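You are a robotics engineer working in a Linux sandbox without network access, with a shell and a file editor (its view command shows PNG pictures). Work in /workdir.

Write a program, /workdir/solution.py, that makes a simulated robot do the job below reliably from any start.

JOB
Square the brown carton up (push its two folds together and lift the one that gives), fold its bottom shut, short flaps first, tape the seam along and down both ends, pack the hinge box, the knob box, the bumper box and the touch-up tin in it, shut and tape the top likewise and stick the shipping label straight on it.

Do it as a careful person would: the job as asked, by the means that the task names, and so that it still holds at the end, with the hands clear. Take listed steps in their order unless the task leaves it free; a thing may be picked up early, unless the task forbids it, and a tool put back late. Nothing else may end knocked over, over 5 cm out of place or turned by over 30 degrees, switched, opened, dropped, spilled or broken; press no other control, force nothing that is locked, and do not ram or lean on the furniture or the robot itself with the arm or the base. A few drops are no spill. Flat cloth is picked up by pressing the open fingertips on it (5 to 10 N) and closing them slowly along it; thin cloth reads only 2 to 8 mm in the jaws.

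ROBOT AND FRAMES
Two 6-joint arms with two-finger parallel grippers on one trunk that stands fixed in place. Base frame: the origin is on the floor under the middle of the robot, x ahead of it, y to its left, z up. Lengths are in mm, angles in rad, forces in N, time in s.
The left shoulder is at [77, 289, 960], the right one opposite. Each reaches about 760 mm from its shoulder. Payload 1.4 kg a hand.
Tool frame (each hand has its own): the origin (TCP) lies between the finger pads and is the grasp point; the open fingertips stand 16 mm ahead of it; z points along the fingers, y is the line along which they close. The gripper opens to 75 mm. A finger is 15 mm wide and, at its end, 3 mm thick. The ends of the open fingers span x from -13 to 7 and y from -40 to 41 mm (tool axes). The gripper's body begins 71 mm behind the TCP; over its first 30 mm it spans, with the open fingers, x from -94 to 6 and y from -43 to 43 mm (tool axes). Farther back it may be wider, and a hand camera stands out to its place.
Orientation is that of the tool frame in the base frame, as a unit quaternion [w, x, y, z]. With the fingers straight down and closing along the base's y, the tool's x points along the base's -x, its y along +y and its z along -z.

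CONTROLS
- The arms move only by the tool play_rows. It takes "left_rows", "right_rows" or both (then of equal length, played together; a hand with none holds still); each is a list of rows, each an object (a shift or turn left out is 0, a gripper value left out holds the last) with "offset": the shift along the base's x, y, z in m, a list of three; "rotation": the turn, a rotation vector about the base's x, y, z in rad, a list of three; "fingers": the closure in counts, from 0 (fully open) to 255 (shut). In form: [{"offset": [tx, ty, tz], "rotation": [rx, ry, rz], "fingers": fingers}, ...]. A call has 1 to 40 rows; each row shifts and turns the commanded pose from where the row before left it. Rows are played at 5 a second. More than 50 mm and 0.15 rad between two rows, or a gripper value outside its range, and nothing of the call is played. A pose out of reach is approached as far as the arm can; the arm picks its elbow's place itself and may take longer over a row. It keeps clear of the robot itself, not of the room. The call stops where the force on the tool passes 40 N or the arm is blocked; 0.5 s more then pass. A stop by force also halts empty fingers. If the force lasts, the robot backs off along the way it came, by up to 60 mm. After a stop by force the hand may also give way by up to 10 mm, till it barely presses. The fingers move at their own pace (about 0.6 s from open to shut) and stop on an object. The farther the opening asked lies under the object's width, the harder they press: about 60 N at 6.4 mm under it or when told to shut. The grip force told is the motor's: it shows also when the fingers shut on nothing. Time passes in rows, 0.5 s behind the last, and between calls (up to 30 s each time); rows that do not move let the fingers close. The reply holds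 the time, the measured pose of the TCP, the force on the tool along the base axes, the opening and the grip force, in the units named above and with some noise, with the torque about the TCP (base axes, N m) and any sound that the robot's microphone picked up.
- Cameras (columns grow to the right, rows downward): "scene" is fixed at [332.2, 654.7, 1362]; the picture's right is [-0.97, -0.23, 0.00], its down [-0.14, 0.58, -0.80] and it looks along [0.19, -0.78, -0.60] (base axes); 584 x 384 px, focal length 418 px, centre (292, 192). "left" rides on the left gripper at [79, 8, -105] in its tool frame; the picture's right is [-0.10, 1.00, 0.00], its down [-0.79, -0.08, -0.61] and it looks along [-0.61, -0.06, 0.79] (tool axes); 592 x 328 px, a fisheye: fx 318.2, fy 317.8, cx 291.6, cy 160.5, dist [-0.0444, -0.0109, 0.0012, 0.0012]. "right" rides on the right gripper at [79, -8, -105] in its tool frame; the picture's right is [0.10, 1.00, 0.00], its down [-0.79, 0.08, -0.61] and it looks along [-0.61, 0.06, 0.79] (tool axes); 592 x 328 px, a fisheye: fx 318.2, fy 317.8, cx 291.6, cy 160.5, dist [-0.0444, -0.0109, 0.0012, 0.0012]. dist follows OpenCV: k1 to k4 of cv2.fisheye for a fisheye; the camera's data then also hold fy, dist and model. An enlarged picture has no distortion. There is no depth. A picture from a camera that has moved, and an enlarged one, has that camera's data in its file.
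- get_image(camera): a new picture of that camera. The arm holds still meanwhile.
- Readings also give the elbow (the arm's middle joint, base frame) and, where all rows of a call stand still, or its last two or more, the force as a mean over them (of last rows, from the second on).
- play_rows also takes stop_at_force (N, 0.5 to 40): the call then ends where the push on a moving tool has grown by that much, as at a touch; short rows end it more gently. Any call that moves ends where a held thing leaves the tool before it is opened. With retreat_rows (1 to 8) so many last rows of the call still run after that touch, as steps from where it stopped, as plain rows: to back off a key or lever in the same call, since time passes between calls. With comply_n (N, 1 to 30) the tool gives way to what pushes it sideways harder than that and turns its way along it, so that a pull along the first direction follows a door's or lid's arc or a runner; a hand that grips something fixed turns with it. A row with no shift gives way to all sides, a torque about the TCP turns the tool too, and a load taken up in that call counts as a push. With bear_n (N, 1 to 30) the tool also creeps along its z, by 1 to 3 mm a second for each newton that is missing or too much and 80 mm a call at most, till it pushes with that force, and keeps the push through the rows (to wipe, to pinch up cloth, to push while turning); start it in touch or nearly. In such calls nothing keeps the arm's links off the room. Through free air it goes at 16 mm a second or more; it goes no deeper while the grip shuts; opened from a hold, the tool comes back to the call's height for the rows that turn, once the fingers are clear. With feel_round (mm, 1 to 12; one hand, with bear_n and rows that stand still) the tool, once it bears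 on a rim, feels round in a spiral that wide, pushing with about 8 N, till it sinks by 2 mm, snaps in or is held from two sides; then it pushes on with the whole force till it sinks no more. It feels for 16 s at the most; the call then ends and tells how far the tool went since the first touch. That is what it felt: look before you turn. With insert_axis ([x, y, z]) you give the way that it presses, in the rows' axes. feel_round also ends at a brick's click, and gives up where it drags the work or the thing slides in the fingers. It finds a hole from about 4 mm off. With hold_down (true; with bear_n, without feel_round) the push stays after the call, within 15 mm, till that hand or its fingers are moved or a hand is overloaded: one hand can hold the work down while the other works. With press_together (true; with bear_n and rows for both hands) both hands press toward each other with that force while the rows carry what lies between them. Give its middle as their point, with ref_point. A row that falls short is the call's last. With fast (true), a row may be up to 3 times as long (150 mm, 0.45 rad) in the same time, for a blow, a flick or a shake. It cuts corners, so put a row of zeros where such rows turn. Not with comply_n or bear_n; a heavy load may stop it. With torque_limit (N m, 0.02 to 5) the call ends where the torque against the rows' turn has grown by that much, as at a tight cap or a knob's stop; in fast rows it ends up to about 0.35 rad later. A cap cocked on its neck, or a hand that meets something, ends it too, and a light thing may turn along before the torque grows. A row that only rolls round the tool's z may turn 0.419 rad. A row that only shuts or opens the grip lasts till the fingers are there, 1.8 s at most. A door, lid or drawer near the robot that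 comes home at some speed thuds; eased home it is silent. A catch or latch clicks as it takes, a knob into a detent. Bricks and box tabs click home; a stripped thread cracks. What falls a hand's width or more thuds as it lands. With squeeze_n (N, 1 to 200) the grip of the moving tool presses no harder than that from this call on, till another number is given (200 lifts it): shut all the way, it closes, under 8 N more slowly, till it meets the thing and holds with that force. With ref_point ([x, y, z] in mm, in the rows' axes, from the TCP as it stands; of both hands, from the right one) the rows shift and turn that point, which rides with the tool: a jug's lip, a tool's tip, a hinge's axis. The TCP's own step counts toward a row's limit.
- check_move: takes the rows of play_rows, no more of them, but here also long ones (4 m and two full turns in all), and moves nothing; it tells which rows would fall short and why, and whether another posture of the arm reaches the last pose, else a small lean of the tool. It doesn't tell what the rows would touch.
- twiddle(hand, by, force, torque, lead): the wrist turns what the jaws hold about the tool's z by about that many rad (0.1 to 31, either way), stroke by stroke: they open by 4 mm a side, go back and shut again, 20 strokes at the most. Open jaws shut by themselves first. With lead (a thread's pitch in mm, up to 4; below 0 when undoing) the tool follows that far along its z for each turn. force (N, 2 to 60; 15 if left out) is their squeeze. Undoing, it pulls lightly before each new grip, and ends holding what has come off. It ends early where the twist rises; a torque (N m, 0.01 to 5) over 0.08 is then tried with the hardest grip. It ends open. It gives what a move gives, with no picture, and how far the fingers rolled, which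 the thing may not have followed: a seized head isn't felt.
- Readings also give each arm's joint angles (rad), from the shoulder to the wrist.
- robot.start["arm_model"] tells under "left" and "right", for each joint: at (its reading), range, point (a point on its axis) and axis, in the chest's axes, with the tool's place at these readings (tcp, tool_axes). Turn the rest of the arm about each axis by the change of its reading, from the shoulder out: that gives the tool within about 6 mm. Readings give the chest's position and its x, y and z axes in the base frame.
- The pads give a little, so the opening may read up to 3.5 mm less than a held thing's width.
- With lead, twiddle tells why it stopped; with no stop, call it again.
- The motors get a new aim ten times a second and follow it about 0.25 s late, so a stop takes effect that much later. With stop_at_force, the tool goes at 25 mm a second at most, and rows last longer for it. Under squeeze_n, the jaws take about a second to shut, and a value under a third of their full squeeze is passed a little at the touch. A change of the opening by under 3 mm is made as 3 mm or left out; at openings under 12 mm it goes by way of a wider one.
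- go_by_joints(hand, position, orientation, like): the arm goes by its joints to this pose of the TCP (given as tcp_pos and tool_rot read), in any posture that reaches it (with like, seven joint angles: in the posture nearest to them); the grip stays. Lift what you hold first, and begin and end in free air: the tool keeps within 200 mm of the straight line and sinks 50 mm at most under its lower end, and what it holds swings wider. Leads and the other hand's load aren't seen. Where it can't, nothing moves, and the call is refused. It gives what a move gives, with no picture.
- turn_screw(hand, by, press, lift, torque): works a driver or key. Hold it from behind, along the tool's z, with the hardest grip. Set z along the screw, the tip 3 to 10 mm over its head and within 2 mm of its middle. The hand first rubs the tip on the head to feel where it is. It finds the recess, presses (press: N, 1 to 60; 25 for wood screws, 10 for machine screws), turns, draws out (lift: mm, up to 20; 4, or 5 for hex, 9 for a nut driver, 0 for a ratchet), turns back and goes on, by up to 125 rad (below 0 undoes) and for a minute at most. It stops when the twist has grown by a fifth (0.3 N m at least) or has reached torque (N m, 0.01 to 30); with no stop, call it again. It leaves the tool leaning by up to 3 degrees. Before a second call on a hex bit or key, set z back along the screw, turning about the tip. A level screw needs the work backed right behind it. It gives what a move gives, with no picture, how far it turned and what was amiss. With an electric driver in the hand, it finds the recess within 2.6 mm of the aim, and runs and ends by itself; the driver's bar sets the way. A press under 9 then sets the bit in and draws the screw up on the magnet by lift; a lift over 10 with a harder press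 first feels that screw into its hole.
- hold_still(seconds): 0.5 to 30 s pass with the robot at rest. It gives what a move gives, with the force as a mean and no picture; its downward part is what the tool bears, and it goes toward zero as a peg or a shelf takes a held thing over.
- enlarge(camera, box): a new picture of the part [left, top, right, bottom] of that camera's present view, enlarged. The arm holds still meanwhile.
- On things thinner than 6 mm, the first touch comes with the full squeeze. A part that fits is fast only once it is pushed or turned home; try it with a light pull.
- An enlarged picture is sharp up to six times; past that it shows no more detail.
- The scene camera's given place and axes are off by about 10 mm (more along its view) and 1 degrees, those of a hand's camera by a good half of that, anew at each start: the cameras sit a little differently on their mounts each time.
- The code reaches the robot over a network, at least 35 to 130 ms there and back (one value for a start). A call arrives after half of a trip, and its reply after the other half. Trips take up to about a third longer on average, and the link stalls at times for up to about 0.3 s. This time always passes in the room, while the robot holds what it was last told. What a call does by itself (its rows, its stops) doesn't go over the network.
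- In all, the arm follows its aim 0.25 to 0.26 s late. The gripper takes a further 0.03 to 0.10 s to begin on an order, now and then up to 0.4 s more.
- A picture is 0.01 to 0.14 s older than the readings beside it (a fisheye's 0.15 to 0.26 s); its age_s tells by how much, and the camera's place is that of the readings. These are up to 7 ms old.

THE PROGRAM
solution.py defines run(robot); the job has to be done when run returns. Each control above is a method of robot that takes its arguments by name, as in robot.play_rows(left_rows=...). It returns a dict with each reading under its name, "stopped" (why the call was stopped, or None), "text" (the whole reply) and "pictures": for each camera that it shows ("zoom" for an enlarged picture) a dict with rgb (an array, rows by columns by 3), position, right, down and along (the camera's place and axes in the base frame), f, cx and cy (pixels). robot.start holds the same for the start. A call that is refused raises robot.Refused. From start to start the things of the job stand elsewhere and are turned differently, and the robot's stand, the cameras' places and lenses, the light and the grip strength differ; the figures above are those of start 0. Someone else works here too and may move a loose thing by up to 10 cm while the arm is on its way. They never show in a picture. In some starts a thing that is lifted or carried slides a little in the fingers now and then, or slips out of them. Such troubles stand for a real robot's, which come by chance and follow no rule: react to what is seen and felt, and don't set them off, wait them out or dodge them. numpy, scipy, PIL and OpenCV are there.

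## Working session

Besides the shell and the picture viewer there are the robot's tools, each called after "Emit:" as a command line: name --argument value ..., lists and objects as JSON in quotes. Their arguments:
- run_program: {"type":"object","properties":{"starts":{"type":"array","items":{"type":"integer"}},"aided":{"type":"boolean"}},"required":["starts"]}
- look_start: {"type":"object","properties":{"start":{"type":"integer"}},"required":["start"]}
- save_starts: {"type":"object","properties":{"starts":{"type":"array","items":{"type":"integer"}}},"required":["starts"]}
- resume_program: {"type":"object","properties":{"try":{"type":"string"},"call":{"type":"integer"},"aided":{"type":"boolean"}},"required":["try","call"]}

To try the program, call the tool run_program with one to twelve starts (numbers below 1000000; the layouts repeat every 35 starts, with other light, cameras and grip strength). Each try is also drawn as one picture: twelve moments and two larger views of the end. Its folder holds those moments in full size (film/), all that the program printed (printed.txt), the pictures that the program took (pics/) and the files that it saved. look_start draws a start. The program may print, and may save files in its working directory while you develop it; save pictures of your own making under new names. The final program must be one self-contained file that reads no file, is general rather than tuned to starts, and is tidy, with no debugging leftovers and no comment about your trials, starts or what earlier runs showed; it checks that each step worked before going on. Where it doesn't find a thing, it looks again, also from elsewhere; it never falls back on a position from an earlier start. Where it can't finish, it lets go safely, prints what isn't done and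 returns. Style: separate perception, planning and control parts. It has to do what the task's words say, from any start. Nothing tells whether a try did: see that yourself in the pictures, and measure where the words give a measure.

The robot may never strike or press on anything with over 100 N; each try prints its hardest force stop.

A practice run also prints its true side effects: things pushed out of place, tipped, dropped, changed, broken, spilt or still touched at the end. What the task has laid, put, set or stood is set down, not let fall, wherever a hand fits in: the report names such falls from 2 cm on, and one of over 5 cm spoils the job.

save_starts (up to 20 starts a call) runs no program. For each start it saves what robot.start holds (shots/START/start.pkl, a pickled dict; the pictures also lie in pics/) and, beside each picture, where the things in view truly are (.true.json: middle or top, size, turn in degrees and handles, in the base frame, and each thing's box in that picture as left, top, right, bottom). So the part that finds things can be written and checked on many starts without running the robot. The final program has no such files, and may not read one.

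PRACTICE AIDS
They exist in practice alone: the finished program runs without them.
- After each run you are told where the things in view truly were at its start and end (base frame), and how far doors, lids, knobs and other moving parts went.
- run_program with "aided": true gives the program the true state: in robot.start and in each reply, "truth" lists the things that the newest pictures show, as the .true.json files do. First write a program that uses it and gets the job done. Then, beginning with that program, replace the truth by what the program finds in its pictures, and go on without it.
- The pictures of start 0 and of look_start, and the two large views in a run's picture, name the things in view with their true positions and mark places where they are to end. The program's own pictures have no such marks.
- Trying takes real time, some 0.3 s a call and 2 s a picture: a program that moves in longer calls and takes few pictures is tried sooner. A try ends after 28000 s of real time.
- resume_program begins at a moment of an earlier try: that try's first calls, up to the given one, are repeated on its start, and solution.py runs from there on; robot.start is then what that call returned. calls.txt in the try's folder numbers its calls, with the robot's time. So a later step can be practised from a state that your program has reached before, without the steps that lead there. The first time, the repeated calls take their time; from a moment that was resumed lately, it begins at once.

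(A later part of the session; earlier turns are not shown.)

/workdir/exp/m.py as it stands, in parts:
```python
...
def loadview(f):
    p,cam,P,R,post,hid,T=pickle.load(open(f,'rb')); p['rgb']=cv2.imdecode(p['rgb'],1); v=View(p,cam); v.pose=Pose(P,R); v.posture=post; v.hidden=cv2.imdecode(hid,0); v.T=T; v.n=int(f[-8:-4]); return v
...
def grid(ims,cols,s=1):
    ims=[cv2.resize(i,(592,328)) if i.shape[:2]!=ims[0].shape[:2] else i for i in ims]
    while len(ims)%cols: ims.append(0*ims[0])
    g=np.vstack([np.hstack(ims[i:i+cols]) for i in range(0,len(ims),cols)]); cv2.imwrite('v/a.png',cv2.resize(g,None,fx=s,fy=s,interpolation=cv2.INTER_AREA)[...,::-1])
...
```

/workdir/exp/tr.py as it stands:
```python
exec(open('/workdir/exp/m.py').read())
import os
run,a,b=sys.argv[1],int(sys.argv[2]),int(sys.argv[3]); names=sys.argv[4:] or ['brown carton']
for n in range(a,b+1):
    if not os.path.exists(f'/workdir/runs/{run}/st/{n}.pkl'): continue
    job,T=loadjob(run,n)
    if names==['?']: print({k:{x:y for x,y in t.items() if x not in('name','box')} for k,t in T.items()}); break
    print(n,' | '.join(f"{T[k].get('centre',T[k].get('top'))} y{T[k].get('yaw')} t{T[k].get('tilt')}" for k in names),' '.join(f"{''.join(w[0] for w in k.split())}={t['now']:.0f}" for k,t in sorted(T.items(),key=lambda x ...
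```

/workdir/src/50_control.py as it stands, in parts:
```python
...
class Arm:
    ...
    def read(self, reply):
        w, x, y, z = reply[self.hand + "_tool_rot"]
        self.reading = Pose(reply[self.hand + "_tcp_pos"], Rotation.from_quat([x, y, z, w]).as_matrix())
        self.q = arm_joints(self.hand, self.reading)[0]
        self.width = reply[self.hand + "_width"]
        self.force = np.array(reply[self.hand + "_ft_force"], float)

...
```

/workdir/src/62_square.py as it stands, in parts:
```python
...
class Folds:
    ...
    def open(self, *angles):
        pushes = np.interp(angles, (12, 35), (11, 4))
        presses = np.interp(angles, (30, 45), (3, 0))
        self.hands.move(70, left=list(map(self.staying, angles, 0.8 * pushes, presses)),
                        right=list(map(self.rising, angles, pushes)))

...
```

```bash
cd /workdir && python3 exp/tr.py 068_start10 352 378 "brown carton" | cut -c1-130 | awk 'NR%2==0'; ls runs/068_start10/pics | sed -n 1,4p;  ls runs/068_start10/pics | wc -l; ls runs/068_start10/st/v03[4-9]* runs/068_start10/st/v04[0-7]*; W=170 ./lg 068_start10 345 366 | grep -v LEAN
```

```text
354 [377.0, 123.0, 876.0] y-156.0 t90 bbf=53 fbf=53 lbf=98 rbf=96 btf=1 ftf=-0 ltf=0 rtf=0 bw=90 lw=90 rw=90
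357 [377.0, 123.0, 876.0] y-156.0 t90 bbf=53 fbf=53 lbf=98 rbf=96 btf=1 ftf=-0 ltf=0 rtf=0 bw=90 lw=90 rw=90
360 [377.0, 123.0, 876.0] y-156.0 t90 bbf=53 fbf=53 lbf=98 rbf=96 btf=1 ftf=-0 ltf=0 rtf=0 bw=90 lw=90 rw=90
363 [377.0, 123.0, 876.0] y-156.0 t90 bbf=53 fbf=53 lbf=98 rbf=96 btf=1 ftf=-0 ltf=0 rtf=0 bw=90 lw=90 rw=90
366 [377.0, 123.0, 876.0] y-156.0 t90 bbf=53 fbf=53 lbf=98 rbf=96 btf=1 ftf=-0 ltf=0 rtf=0 bw=90 lw=90 rw=90
368 [377.0, 123.0, 876.0] y-156.0 t90 bbf=53 fbf=53 lbf=98 rbf=96 btf=1 ftf=-0 ltf=0 rtf=0 bw=90 lw=90 rw=90
370 [377.0, 123.0, 876.0] y-156.0 t90 bbf=53 fbf=53 lbf=98 rbf=96 btf=1 ftf=-0 ltf=0 rtf=0 bw=90 lw=90 rw=90
374 [377.0, 123.0, 876.0] y-156.0 t90 bbf=53 fbf=53 lbf=98 rbf=96 btf=1 ftf=-0 ltf=0 rtf=0 bw=90 lw=90 rw=90
376 [377.0, 124.0, 876.0] y-156.0 t90 bbf=91 fbf=91 lbf=98 rbf=96 btf=1 ftf=0 ltf=0 rtf=0 bw=90 lw=90 rw=90
000_left.json
000_left.png
000_right.json
000_right.png
300
runs/068_start10/st/v0343.pkl
runs/068_start10/st/v0345.pkl
runs/068_start10/st/v0354.pkl
runs/068_start10/st/v0357.pkl
runs/068_start10/st/v0362.pkl
runs/068_start10/st/v0372.pkl
runs/068_start10/st/v0428.pkl
runs/068_start10/st/v0431.pkl
runs/068_start10/st/v0438.pkl
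runs/068_start10/st/v0441.pkl
runs/068_start10/st/v0446.pkl
runs/068_start10/st/v0456.pkl
#346 t660.7 l aim [339.8 111.6 901.7] err [-4.3 0.6 -4.4] [0.4 0.9 -0.2] P [0.1 0.3 0.5] w 0.0 g 15
#346 t660.7 r aim [487.7 -25. 901.7] err [-2.5 -3.2 -5.1] [-0.4 0.9 -0.1] P [0.4 0.8 -0.2] w 0.0 g 14
#348 t662.9 l aim [339.8 111.6 901.7] err [0.7 -1.3 2.3] [0. -0.4 -0.] P [0.4 -0.5 -0.9] w 0.0 g 20
#348 t662.9 r aim [487.7 -25. 901.7] err [-0.5 -0.6 -0.1] [-0. 0.1 -0.1] P [0.2 0.8 -0.5] w 0.0 g 30
#349 t665.0 l aim [347.1 104.9 901.7] err [0.4 -1.1 -0.7] [0.1 -0.1 -0.3] P [0.4 -0.1 2.] w 0.0 g 20
#349 t665.0 r aim [480.3 -18.2 901.7] err [-1.6 -1.7 -2.8] [-0.3 0.4 -0.] P [-2.6 3.7 -0.2] w 0.0 g 29
#350 t667.4 l aim [376. 126.4 905.7] err [3.3 0.2 -1.8] [0.3 -0.9 0.2] P [1. -3.2 0.9] w 0.0 g 19
#350 t667.4 r aim [455.8 -36.5 905.7] err [-5. -2. -7.] [-0.9 1.1 0.6] P [-1. 4.6 0.4] w 0.0 g 29
#351 t670.1 l aim [365. 154.4 901.7] err [3.9 -1.1 0.4] [0.2 -0.3 0.1] P [-0.3 0.2 0.1] w 0.0 g 11
#351 t670.1 r aim [467. -64.4 901.7] err [2.3 -0.1 1.6] [-0.1 -0.5 -0.5] P [-0.1 0.6 -0.6] w 0.0 g 5
#352 t675.4 l aim [392.2 165.8 979.3] err [-0.3 -2.2 0.1] [0.2 -0.1 -0.3] P [0.2 -0.2 -0.5] w 74.9 g 11
#355 t681.1 r aim [402. -32.4 1016.2] err [0.6 -1.5 -2.4] [-0.3 0. 0.1] P [0.5 1.1 -0.3] w 74.5 g 8
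 FC [0.2 0.6 -0.7 -1.5 -0.6 0. -2.5 0.] [0.5 0.6 0.3 0.4 0.8 10. 1.9 10.] [(0.9), (0.9), (0.2)] 88.50676415028998 [53.5 95.4 47.2 92.5]
 FC [2.5 2.3 -22.8 -1.6 -1. 0. -3. 0.] [0.7 0.7 0.3 0.5 1.7 10. 1.5 10.] [(0.5), (0.91), (0.25)] 88.40084190179151 [53.1 95.4 46.7 92.5]
 AT [0.3 0.6] -0.6
#358 t687.7 r aim [295.4 -312.5 1039.9] err [1.3 -2.4 0.7] [-0.1 -0.3 -0.5] P [0.1 0.4 -1.2] w 74.5 g 10
#360 t696.8 l aim [488.5 501.1 871.] err [-2.1 -1.9 -3.5] [-0.1 0.6 -0.2] P [0.1 0. -0.1] w 65.2 g 15
 APP tape gun (([1.1, -1.8, 0.]), (0.2)) 0.88
#363 t700.4 l aim [489.5 499.1 766.] err [-4.5 -1.6 -3.4] [-0.3 0.7 0.1] P [0.3 -0. -0.1] w 65.2 g 18
#365 t702.5 l aim [489.5 499.1 766.] err [-2.6 -0.3 -3.3] [-0.2 0.6 0.4] P [0.1 -0.2 0.] w 65.2 g 7
#366 t703.6 l aim [489.5 499.1 766.] err [1.9 0.9 -0.7] [-0.2 -0.3 0.2] P [-0.1 -0.1 -0.5] w 65.2 g 28
```

```bash
cd /workdir && W=150 ./lg 068_start10 367 392 | grep -v -E "LEAN|^ R" ; cat exp/m.py | head -50; ls runs/068_start10; tail -12 runs/068_start10/printed.txt | cut -c1-300
```

```text
#367 t704.6 l aim [489.5 499.1 766.] err [0.2 0.4 2.6] [0. -0.3 -0.1] P [0.2 -0.1 -0.7] w 65.2 g 12
#368 t706.3 l aim [489.5 499.1 766.] err [0.2 -0.3 2.6] [0. -0.3 -0.2] P [0.2 -0. -0.6] w 22.0 g 13
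#369 t709.1 l aim [489.5 499.1 876.] err [-3.6 1.8 -0.1] [0.6 0.6 -0.3] P [1.9 -1.1 -8.3] w 22.0 g 12
#370 t712.6 r aim [457.2 64.2 1007.3] err [-1.1 -1.2 -3.5] [-0.7 0.8 0.] P [0.5 0.7 -0.1] w 74.5 g 12
 BARE [0.01]
#374 t716.1 r aim [457.2 64.2 1007.3] err [-0. 0. -3.9] [-0.2 0.2 0.2] P [0.4 0.5 0.] w 74.5 g 16
#375 t717.1 r aim [457.2 64.2 1007.3] err [0.7 1.2 1.6] [0.4 -0.4 0.2] P [0.3 0.4 -0.2] w 74.5 g 24
#376 t721.6 r aim [457.2 64.2 929.3] err [5.1 0.7 -0.] [0.5 -1. -0.6] P [-0.4 -0.6 -11.5] w 74.5 g 81
 HOLD [50. -1.5 -0.]
#378 t730.7 l aim [267.2 -22.1 889.3] err [-4.7 8.7 -11.7] [2.3 1. 0.] P [0.5 -1.3 -0.1] w 22.0 g 36
#379 t732.2 l aim [286.3 -13.4 886.2] err [-5.1 10. -13.8] [2.3 1.2 0.5] P [-0. -0.9 0.7] w 22.0 g 49
#381 t734.7 l aim [286.3 -13.4 886.2] err [-1.4 -0.1 -1.2] [0.3 -0. -0.4] P [5.1 -7.1 -9.] w 22.0 g 33
#382 t736.8 l aim [292.7 -10.5 886.2] err [1.2 1. -2.1] [0.4 -0.2 -0.6] P [5.6 2.6 -1.] w 22.0 g 55
#382 t736.8 r aim [457.2 64.2 929.3] err [-0.1 1.2 0.2] [0.8 -0.7 1.] P [-2.5 -2.1 -11.6] w 74.5 g 90
#383 t738.4 l aim [292.7 -10.5 904.2] err [8.5 -5.7 10.2] [-1.7 -1.9 -0.1] P [10.6 -5.2 -8.6] w 22.0 g 45
#384 t739.9 l aim [292.7 -10.5 897.1] err [5.7 0.1 1.1] [-0.2 -0.8 0.] P [2.5 6.5 4.2] w 22.0 g 51
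#385 t741.7 l aim [292.7 -10.5 917.4] err [7.6 -2.6 4.8] [-0.8 -1.3 0.] P [10.1 -4.6 -7.7] w 22.0 g 48
#386 t743.4 l aim [298. -8.1 922.2] err [4.9 -4.7 7.1] [-1. -1.2 -0.3] P [3.5 -4. -4.7] w 22.0 g 27
#386 t743.4 r aim [457.2 64.2 929.3] err [0.5 0.4 0.2] [0.8 -0.6 0.9] P [0.1 -0.2 -11.9] w 74.5 g 80
#387 t745.2 l aim [299.8 -7.3 944.2] err [3.6 -3.2 6.] [-0.9 -1.1 -0.4] P [5.1 -7.6 -8.1] w 22.0 g 26
#388 t746.7 l aim [298.6 -7.9 940.1] err [-0.3 -0.2 0.1] [-0.1 -0.3 -0.6] P [1.7 -2.5 -2.6] w 22.0 g 32
#389 t748.3 l aim [299.7 -7.4 943.] err [2.2 -3. 5.6] [-0.7 -0.8 -0.3] P [5. -7.4 -7.7] w 22.0 g 27
#390 t749.8 l aim [299.3 -7.5 939.9] err [-1.3 2. -4.] [0.4 0.1 -0.4] P [1.1 -1.5 -1.3] w 22.0 g 35
#391 t751.4 l aim [315.9 0. 944.2] err [-1.1 -0. -4.2] [0.2 0.6 0.1] P [1.4 -1.7 -1.6] w 22.0 g 34
#392 t752.5 l aim [319.6 1.7 941.2] err [0.4 -2.4 -0.5] [-0.4 0.1 -0.4] P [0.1 -0.1 -1.6] w 22.0 g 10
import glob
for f in sorted(glob.glob('/workdir/src/[0-8]*.py')): exec(open(f).read())
np.set_printoptions(linewidth=200,suppress=True,precision=2)
import json,pickle,sys
def truths(k): return {t['name']:t for f in glob.glob(f'/workdir/shots/{k}/pics/*.true.json') for t in json.load(open(f))['things']}
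def flat_truth(T):
    t=T.get('brown carton inside') 
    if t: return np.r_[vec(*t['top'][:2])+45*vec(-sind(t['yaw']),cosd(t['yaw'])),t['yaw']]
    t=T['brown carton left wall']; yaw=np.degrees(np.arctan2(-t['axis'][1],-t['axis'][0]))-90
    return np.r_[vec(*t['centre'][:2])+35*vec(cosd(yaw),sind(yaw)),yaw]
def loadview(f):
    p,cam,P,R,post,hid,T=pickle.load(open(f,'rb')); p['rgb']=cv2.imdecode(p['rgb'],1); v=View(p,cam); v.pose=Pose(P,R); v.posture=post; v.hidden=cv2.imdecode(hid,0); v.T=T; v.n=int(f[-8:-4]); return v
def loadviews(run,a=0,b=9999): return [loadview(f) for f in sorted(glob.glob(f'/workdir/runs/{run}/st/v*.pkl')) if a<=int(f[-8:-4])<=b and 'dist' in pickle.load(open(f,'rb'))[0]]
log=print
class _U(pickle.Unpickler):
    def persistent_load(s,i): return None
    def find_class(s,m,n): return globals()[n] if n in globals() and not m.startswith(('numpy','scipy')) else super().find_class(m,n)
def loadjob(run,n): return _U(open(f'/workdir/runs/{run}/st/{n}.pkl','rb')).load()
def surveyed(k):
    run=f'066_start{k}'; job,T=loadjob(run,72); vs=loadviews(run,0,72)
    for v in vs:
        if v.posture is not None:
            v.width=75; v.blockers=job.hands[OTHER[v.camera]].spheres+(0,0,0,12); v.ride(job.hands[v.camera].build,6)
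    return job,vs,T
KS=[4,12,14,17,22,24,26,28,29,30]
def grid(ims,cols,s=1):
    ims=[cv2.resize(i,(592,328)) if i.shape[:2]!=ims[0].shape[:2] else i for i in ims]
    while len(ims)%cols: ims.append(0*ims[0])
    g=np.vstack([np.hstack(ims[i:i+cols]) for i in range(0,len(ims),cols)]); cv2.imwrite('v/a.png',cv2.resize(g,None,fx=s,fy=s,interpolation=cv2.INTER_AREA)[...,::-1])
def gauge_of(job,k):
    f=flat_truth(truths(k)); return Pose((*job.place[:2],0),rz(job.place[2]))@Pose((*f[:2],0),rz(f[2])).inverse()
def tp(T,n,g): t=T[n]; return g@Pose(t['centre'],rz(t['yaw']))
def crops(vs,look,solids,rad=70,size=160,reach=15):
    out=[]; c=np.mean([s[0] for s in solids],0)
    for v in vs:
        px=v.project(c)[0]
        if not(0<px[0]<v.rgb.shape[1] and 0<px[1]<v.rgb.shape[0]): continue
        r=rad*v.focal[0]/np.linalg.norm(c-v.pose.p); s=size/2/r
        M=np.array([[s,0,size/2-s*px[0]],[0,s,size/2-s*px[1]]])
        W=lambda im,f=cv2.INTER_LINEAR: cv2.warpAffine(im,M,(size,size),flags=f)
        if W(v.hidden).mean()>0.9: continue
        im=W(v.rgb).copy()
        for m,col in ((v.hidden,(90,90,90)),(v.blots(look.colours),(255,0,255))):
            cv2.drawContours(im,cv2.findContours((W(m*255)>127).astype(np.uint8),cv2.RETR_LIST,cv2.CHAIN_APPROX_NONE)[0],-1,col,1)
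        uv=np.mgrid[:size,:size][::-1].reshape(2,-1).T
        inside=(ray_gaps(v.pose.p,v.rays((uv-M[:,2])/s)@v.pose.R.T,solids)<0).reshape(size,size).astype(np.uint8)
        cv2.drawContours(im,cv2.findContours(inside,cv2.RETR_LIST,cv2.CHAIN_APPROX_NONE)[0],-1,(0,255,255),1)
        ra=v.outline(look,solids,reach,4)
        if len(ra):
            for p in v.project(v.pose(ra*100))*s+M[:,2]: cv2.circle(im,tuple(map(int,p.round())),1,(255,0,0),-1)
calls.txt
film
film.png
log.txt
pics
printed.txt
solution.py
st
Trouble: the hinge box has been moved.
Trouble: an arm was held up on its way.
Trouble: the tape does not hold the flaps shut.
Trouble: an arm was held up on its way.
Trouble: the tape gun has been moved.
```

```bash
cd /workdir && cat src/35_find.py | sed -n 1,140p; ls runs/068_start12/st/v*.pkl | tail -4;  ls runs/068_start8/st/v*.pkl | tail -4; ls runs/068_start10/st/v*.pkl | tail -4
```

```text
# ----------------------------------------------------------------------------
# Perception: finding the things
# ----------------------------------------------------------------------------

CELL = 4.0
GRID = np.dstack(np.meshgrid(np.arange(130, 940, CELL), np.arange(-720, 760, CELL), indexing="ij"))


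def from_above(view, image, height):
    """An image's values at the places of the grid, at a height; not a number where they are not seen."""
    pixels = view.project(np.column_stack([GRID.reshape(-1, 2), np.full(GRID.size // 2, height)]))
    return sampled(np.where(view.hidden, np.nan, image), pixels).reshape(GRID.shape[:2])


def steepness(view, height):
    """For each place at a height: 1 if it is seen from straight above, less if aslant."""
    return 1 / (1 + ((GRID - view.pose.p[:2]) ** 2).sum(2) / (view.pose.p[2] - height) ** 2)


def within(pose, distance):
    return np.linalg.norm(GRID - pose.p[:2], axis=2) < distance


def table_map(views, look, height):
    """For each place at a height: from 1 where all views show a thing's colours to -1 where they show its backdrop."""
    votes = []
    for view in views:
        image = np.where(view.blots(look.colours), 1.0, -2.0 * view.mask(*look.backdrop))
        votes.append(np.nan_to_num(from_above(view, image, height)) * steepness(view, height) ** 2)
    return (np.sum(votes, 0) / (np.abs(votes).sum(0) + 0.1)).astype(np.float32)


def best_place(votes, look, yaws, allowed=True):
    """The x, y and yaw at which a thing covers most votes and has fewest round it, and a score of up to 1."""
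    half = int(max(np.linalg.norm(np.abs(solid).sum(0)[:2]) for solid in look.solids) / CELL) + 6
    offsets = np.mgrid[-half:half + 1, -half:half + 1, :1].reshape(3, -1).T * CELL
    found = []
    for yaw in yaws:
        gaps = ray_gaps(offsets, np.tile(unit((1e-3, 2e-3, -1)), (len(offsets), 1)), look.at(Pose(R=rz(yaw))))
        inside, around = gaps < 0, np.abs(gaps - 16) < 8
        weights = (2 * inside / inside.sum() - around / around.sum()).reshape(2 * half + 1, -1) / 3
        score = np.where(allowed, cv2.filter2D(votes, -1, weights, borderType=cv2.BORDER_REPLICATE), -1)
        found.append((score.max(), *GRID.reshape(-1, 2)[score.argmax()], yaw))
    score, *place = max(found)
    return vec(*place), score


def match(views, look, solids, guess, spread, reach=15):
    """Fit the numbers that give a thing's solids to its outlines; with their uncertainty and the share that fits."""
    rays = [view.outline(look, solids(guess), reach, 4) @ view.pose.R.T for view in views]
    origins, rays = np.repeat([view.pose.p for view in views], list(map(len, rays)), axis=0), np.vstack(rays)
    numbers, doubt = fit(lambda x: ray_gaps(origins, rays, solids(x)), guess, spread, np.geomspace(2 * reach, 1.5, 9))
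    return numbers, doubt, (np.abs(ray_gaps(origins, rays, solids(numbers))) < 3).sum() / (len(rays) + 10)


def refine(views, look, pose):
    """A standing thing's exact pose near a rough one, or None if it is not there; and how well it fits."""
    place, doubt, share = match(views, look, lambda x: look.at(standing(*x, pose.p[2])), vec(*pose.p[:2], pose.yaw), (15,) * 3)
    return standing(*place, pose.p[2]) if share > 0.5 and doubt[:2].max() < 3 else None, share


def locate(views, look, allowed=True):
    """The pose of a thing that stands on the table, or None, and how well it fits: the best of several likely places."""
    votes, found = table_map(views, look, look.height + look.solids[0][0, 2]), {0: (None, 0)}
    for _ in range(3):
        place, score = best_place(votes, look, range(-look.period // 2, look.period // 2, 10), allowed)
        if score < 0.4:
            break
        rough = standing(*place, look.height)
        pose, share = refine(views, look, rough)
        log("   LOC", place, round(score, 2), round(share, 2))
        if pose:
            found[score + share] = pose, share
        allowed = allowed & ~within(rough, 50)
    return found[max(found)]


def clear_of(boxes):
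    """The places of the grid that lie clear of some boxes."""
    cells = np.column_stack([GRID.reshape(-1, 2), np.tile((TABLE + 5, 0), (GRID.size // 2, 1))])
    return (box_gaps(cells, boxes) > 24).reshape(GRID.shape[:2])


def light_steps(views):
    """How the light on grey things changes along x and along y, in the table's plane."""
    total, seen = 0, 0.05
    for view in views:
        steps = np.gradient(from_above(view, np.where(view.depth < 0.2, np.log(view.light), np.nan), TABLE))
        weights = np.isfinite(steps) * steepness(view, TABLE)
        total, seen = total + np.nan_to_num(np.clip(steps, -0.1, 0.1)) * weights, seen + weights
    return (10 * total / seen).astype(np.float32)


def find_table(steps):
    """The x of the table's near edge and the y of its left edge, beyond which the lighter floor shows."""
    xs, ys = GRID[:, 0, 0], GRID[0, :, 1]
    near = xs[np.argmax(ndimage.uniform_filter1d(np.maximum(-steps[0], 0).mean(1), 3) * (xs < 450))]
    return near, ys[np.argmax(ndimage.uniform_filter1d(np.median(steps[1][xs > near], 0), 3) * (ys > 300))]


def find_leaflet(steps, edge):
    """The middle of the light line on which the leaflet stands on the table."""
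    foot = Look([], [], [block(Pose(), (12, LEAFLET[1], 1))])
    place, _ = best_place(steps[0] - np.median(steps[0], 1, keepdims=True), foot, range(-30, 31, 2), GRID[..., 0] > edge + 250)
    return standing(*place, TABLE)


def find_clutter(views, edge, known):
    """Boxes round what else stands, or could not be seen, on the right of the table."""
    strange = table_map(views, Look(["card", "gaudy"], ["plain", "dark"]), TABLE + 30) > -0.1
    strange &= clear_of(known) & (GRID[..., 0] > edge + 20) & (GRID[..., 1] < -250)
    strange = cv2.morphologyEx(strange.astype(np.uint8), cv2.MORPH_OPEN, np.ones((4, 4)))
    boxes = []
    for column, row, columns, rows, _ in cv2.connectedComponentsWithStats(strange)[2][1:]:
        size = CELL * vec(rows, columns)
        boxes.append((Pose((*GRID[row, column] + (size - CELL) / 2, TABLE)), (*size, 2 * CLUTTER_HEIGHT)))
    return boxes


def carton_shifts(views, carton):
    """Rough guesses at the x, y and yaw by which the carton is off, the likelier ones first."""
    yield np.zeros(3)
    yield match(views, LOOKS["carton"], lambda x: [block(*carton.nudged(*x).hull)], (0, 0, 0), (60, 60, 15), 60)[0]
    middle, size = carton.hull
    look = Look(["card"], ["plain"], [block(Pose(R=middle.R), size)])
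    (*place, yaw), _ = best_place(table_map(views, look, middle.p[2]), look, range(-54, 55, 9), within(middle, 220))
    yield vec(*(place - carton.nudged(0, 0, yaw).hull[0].p[:2]), yaw)


def fit_carton(views, carton):
    """The carton's place and angles near what is expected, and the share of its outline that fits."""
    def shaped(x):
        return Carton(carton.nudged(*x[:3]).pose, carton.corner + x[3], carton.lower, carton.upper + x[4:])

    flat = carton.corner < 10
    spread = np.r_[15, 15, 5, 0.1 if flat or carton.lower.any() else 5, [0.1 if flat else 10] * 4]
    fits = [match(views, LOOKS["carton"], lambda x: shaped(x).solids, np.r_[shift, np.zeros(5)], spread)
            for shift in carton_shifts(views, carton)]
    numbers, doubt, share = max(fits, key=lambda found: found[2])
    log("   FC", numbers, doubt, [round(f[2], 2) for f in fits], shaped(numbers).corner, shaped(numbers).upper)
runs/068_start12/st/v0895.pkl
runs/068_start12/st/v0899.pkl
runs/068_start12/st/v0912.pkl
runs/068_start12/st/v0930.pkl
runs/068_start8/st/v0751.pkl
runs/068_start8/st/v0755.pkl
runs/068_start8/st/v0771.pkl
runs/068_start8/st/v0788.pkl
runs/068_start10/st/v0931.pkl
runs/068_start10/st/v0935.pkl
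runs/068_start10/st/v0948.pkl
runs/068_start10/st/v0966.pkl
```

```bash
cd /workdir && sed -n 141,175p src/35_find.py; cat > /tmp/a.py <<'E'
exec(open('/workdir/exp/m.py').read())
ims=[]
for run in ('068_start12','068_start8','068_start10'):
    ims+=[v.rgb for v in [loadview(f) for f in sorted(glob.glob(f'runs/{run}/st/v*.pkl'))[-3:]]]
grid(ims,3,0.8)
E
python3 /tmp/a.py
```

```text
    return shaped(numbers), share * (doubt[:2].max() < 3)


def bare_share(view, carton):
    """In what share of the carton's expected picture the bare table shows."""
    rows, columns = (index[::23] for index in np.nonzero(view.mask("table", "card", "tape")))
    inside = ray_gaps(view.pose.p, view.rays(np.column_stack([columns, rows])) @ view.pose.R.T, carton.solids) < -6
    return view.mask("table")[rows, columns][inside].sum() / (inside.sum() + 100)


def guess_flat_carton(views):
    """Rough x, y and yaw of the flat carton's lower long wall, or None."""
    look = Look(["card"], ["plain"], [block(Pose(), (LENGTH + WIDTH, WALL + 2 * FLAP, CARD))])
    (*middle, yaw), score = best_place(table_map(views, look, TABLE + 10), look, range(-180, 0, 5))
    if score < 0.3:
        return None
    darkness = []
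    for turned in (yaw, yaw + 180):
        sheet = Pose((*middle, TABLE + 12), rz(turned))
        lines = [sheet([(along, y, 0) for along in range(-62, -8)]) for y in (-115, -95, -75, 75, 95, 115)]
        dips = []
        for view, line in itertools.product(views, lines):
            pixels = view.project(line)
            if (sampled(view.depth, pixels) > 0.2).all():
                light = sampled(view.colour[..., 1], pixels)
                dips.append((np.minimum(light[:-12], light[12:]) / light[6:-6]).max())
        darkness.append(np.mean(dips + [1]))
    yaw += 180 * int(np.argmax(darkness))
    return vec(*(middle - WIDTH / 2 * vec(cosd(yaw), sind(yaw))), yaw)


def finger_corners(views):
    """Pixels of the two open fingers' corners, from pictures of one hand with changing ground."""
    light = np.percentile([view.colour.max(2) for view in views], 80, axis=0)
    probe = copy.copy(views[0])
```

View /workdir/v/a.png

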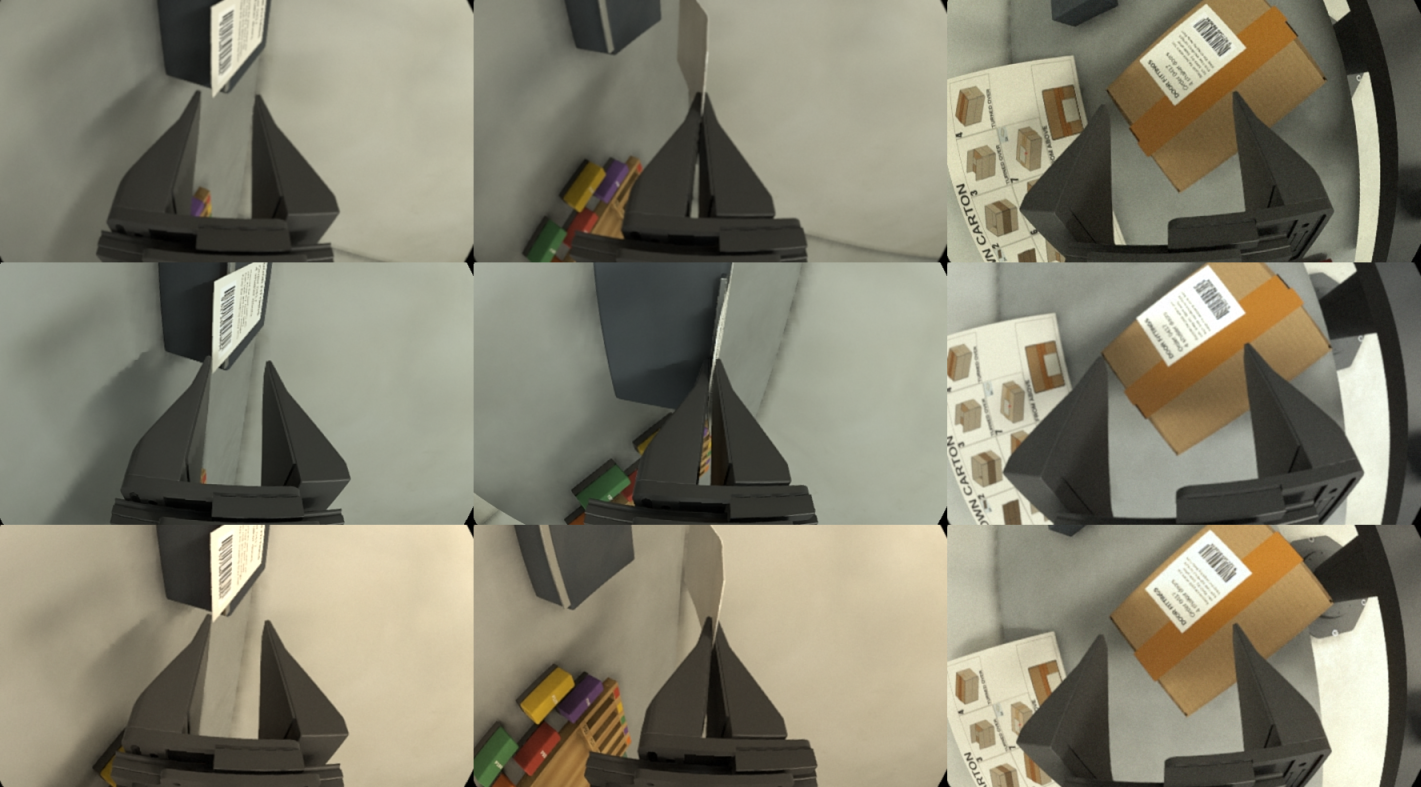

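```bash
cd /workdir && grep -h "FOLD" runs/068_start*/log.txt | sed 's/[()]//g; s/\.[0-9]*//g' | tr '\n' ' ' | cut -c1-1200; echo; n=$(grep -n "FOLD {2" runs/068_start3/log.txt | head -1 | cut -d: -f1); sed -n "$((n-8)),$((n+9))p" runs/068_start3/log.txt | sed 's/  */ /g' | cut -c1-190
```

```text
  FOLD {1: 156, 3: 155}   FOLD {2: 88, 0: 87}   FOLD {1: 156, 3: 157}   FOLD {2: 89, 0: 87}   FOLD {1: 158, 3: 152}   FOLD {2: 87, 0: 86}   FOLD {1: 156, 3: 158}   FOLD {2: 87, 0: 87}   FOLD {1: 154, 3: 152}   FOLD {2: 88, 0: 87}   FOLD {1: 156, 3: 157}   FOLD {1: 160, 3: 157}   FOLD {2: 88, 0: 86}   FOLD {1: 154, 3: 152}   FOLD {2: 89, 0: 87}   FOLD {1: 156, 3: 155}   FOLD {2: 106, 0: 119}   FOLD {2: 110, 0: 115}   FOLD {2: 112, 0: 119}   FOLD {2: 114, 0: 117}   FOLD {1: 156, 3: 157}   FOLD {2: 88, 0: 87}   FOLD {1: 157, 3: 154}   FOLD {2: 89, 0: 86}   FOLD {1: 159, 3: 154}   FOLD {2: 90, 0: 86} 

 AT [-1.9 1.5] -0.6
 LEAN [-0.3 -0.2 -7.2 -0.2 0.6 -1.3 8.2 4.9 0.4 5.6 2.7 3.8] [1 1 1 1 1 1 1 1 1 1 1 1 1 1]
#301 t573.5 l aim [338.5 121.1 992.6] err [-0.5 2.6 -3.9] [0.4 0.8 0.2] P [ 0.6 -1.2 -0.2] w 0.0 g 5
#302 t578.2 r aim [489.8 -28.1 992.6] err [ 0.8 -1.1 -1.5] [-0.2 0.5 0.1] P [ 0.4 0.6 -0. ] w 0.0 g 12
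 BARE [0.0, 0.0]
#308 t582.9 l aim [338.5 121.1 992.6] err [0.3 2.1 0.5] [-0.1 0.3 0.5] P [ 1.5 -2.5 -1.6] w 0.0 g 18
#309 t586.5 l aim [399.6 58.7 926.9] err [ -8. 7.4 -15.6] [ 2.6 2.1 -0.3] P [ 0.2 -0.1 -4.7] w 0.0 g 21
#309 t586.5 r aim [428.6 34.3 926.9] err [ -3. -17.5 -32.8] [-6.1 1.9 -0.4] P [0.9 0. 4.6] w 0.0 g 9
 FOLD {2: (106.37605895757841), 0: (119.14362198594473)}
#311 t597.4 l aim [387.7 70.9 972.5] err [ 2.8 2.3 -1.6] [0. 0.2 0.7] P [ 0.1 -0.8 -0.5] w 0.0 g 8
#311 t597.4 r aim [440.6 22.1 972.5] err [-1.5 -2.5 -4.3] [-0.8 0.5 0.3] P [ 0.3 0.8 -0. ] w 0.0 g 16
#312 t603.1 l aim [388.3 166. 985.1] err [ 1. -1.6 3.5] [-0.5 -0.4 -0.3] P [ 0.8 -0.1 -1.3] w 74.5 g 9
#315 t609.0 r aim [ 392.2 -40.6 1024. ] err [-1.3 -1.3 -2.1] [0.1 0.5 0.2] P [ 1.4 2. -0.8] w 74.5 g 8
 FC [-55.5 69.7 -6.3 0. 4.5 0. -8.3 0. ] [ 1.1 1.3 0.9 1. 4.2 10. 4.2 10. ] [(0.15), (0.48), (0.15)] 91.23533663123463 [75.9 94.3 55.5 92.7]
 FC [-48.2 38.5 -32.5 -1.8 -5.5 -1.4 -0.1 0. ] [ 1.2 3.1 1.6 1.3 2.9 8.8 10. 10. ] [(0.18), (0.22), (0.2)] 89.41053103763798 [66. 92.9 7.6 92.8]
 FC [-53.3 24.5 13.7 2.5 -3.2 0. -0.2 0.1] [ 1.3 2.7 0.5 1.7 1.4 10. 9.6 10. ] [(0.12), (0.2), (0.25)] 93.68362459172707 [ 6.9 94.3 63.6 92.9]
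#318 t619.2 l aim [ 358.7 77.2 1028.9] err [ 0.4 3.4 -1.3] [0.1 0.1 0.1] P [ 1.4 -2. -1.6] w 74.5 g 2
#321 t622.7 r aim [ 343.6 16.5 1032.9] err [0.1 0.2 3. ] [ 0.3 -0.1 0.5] P [ 0.7 1.4 -1.3] w 74.5 g 12
```

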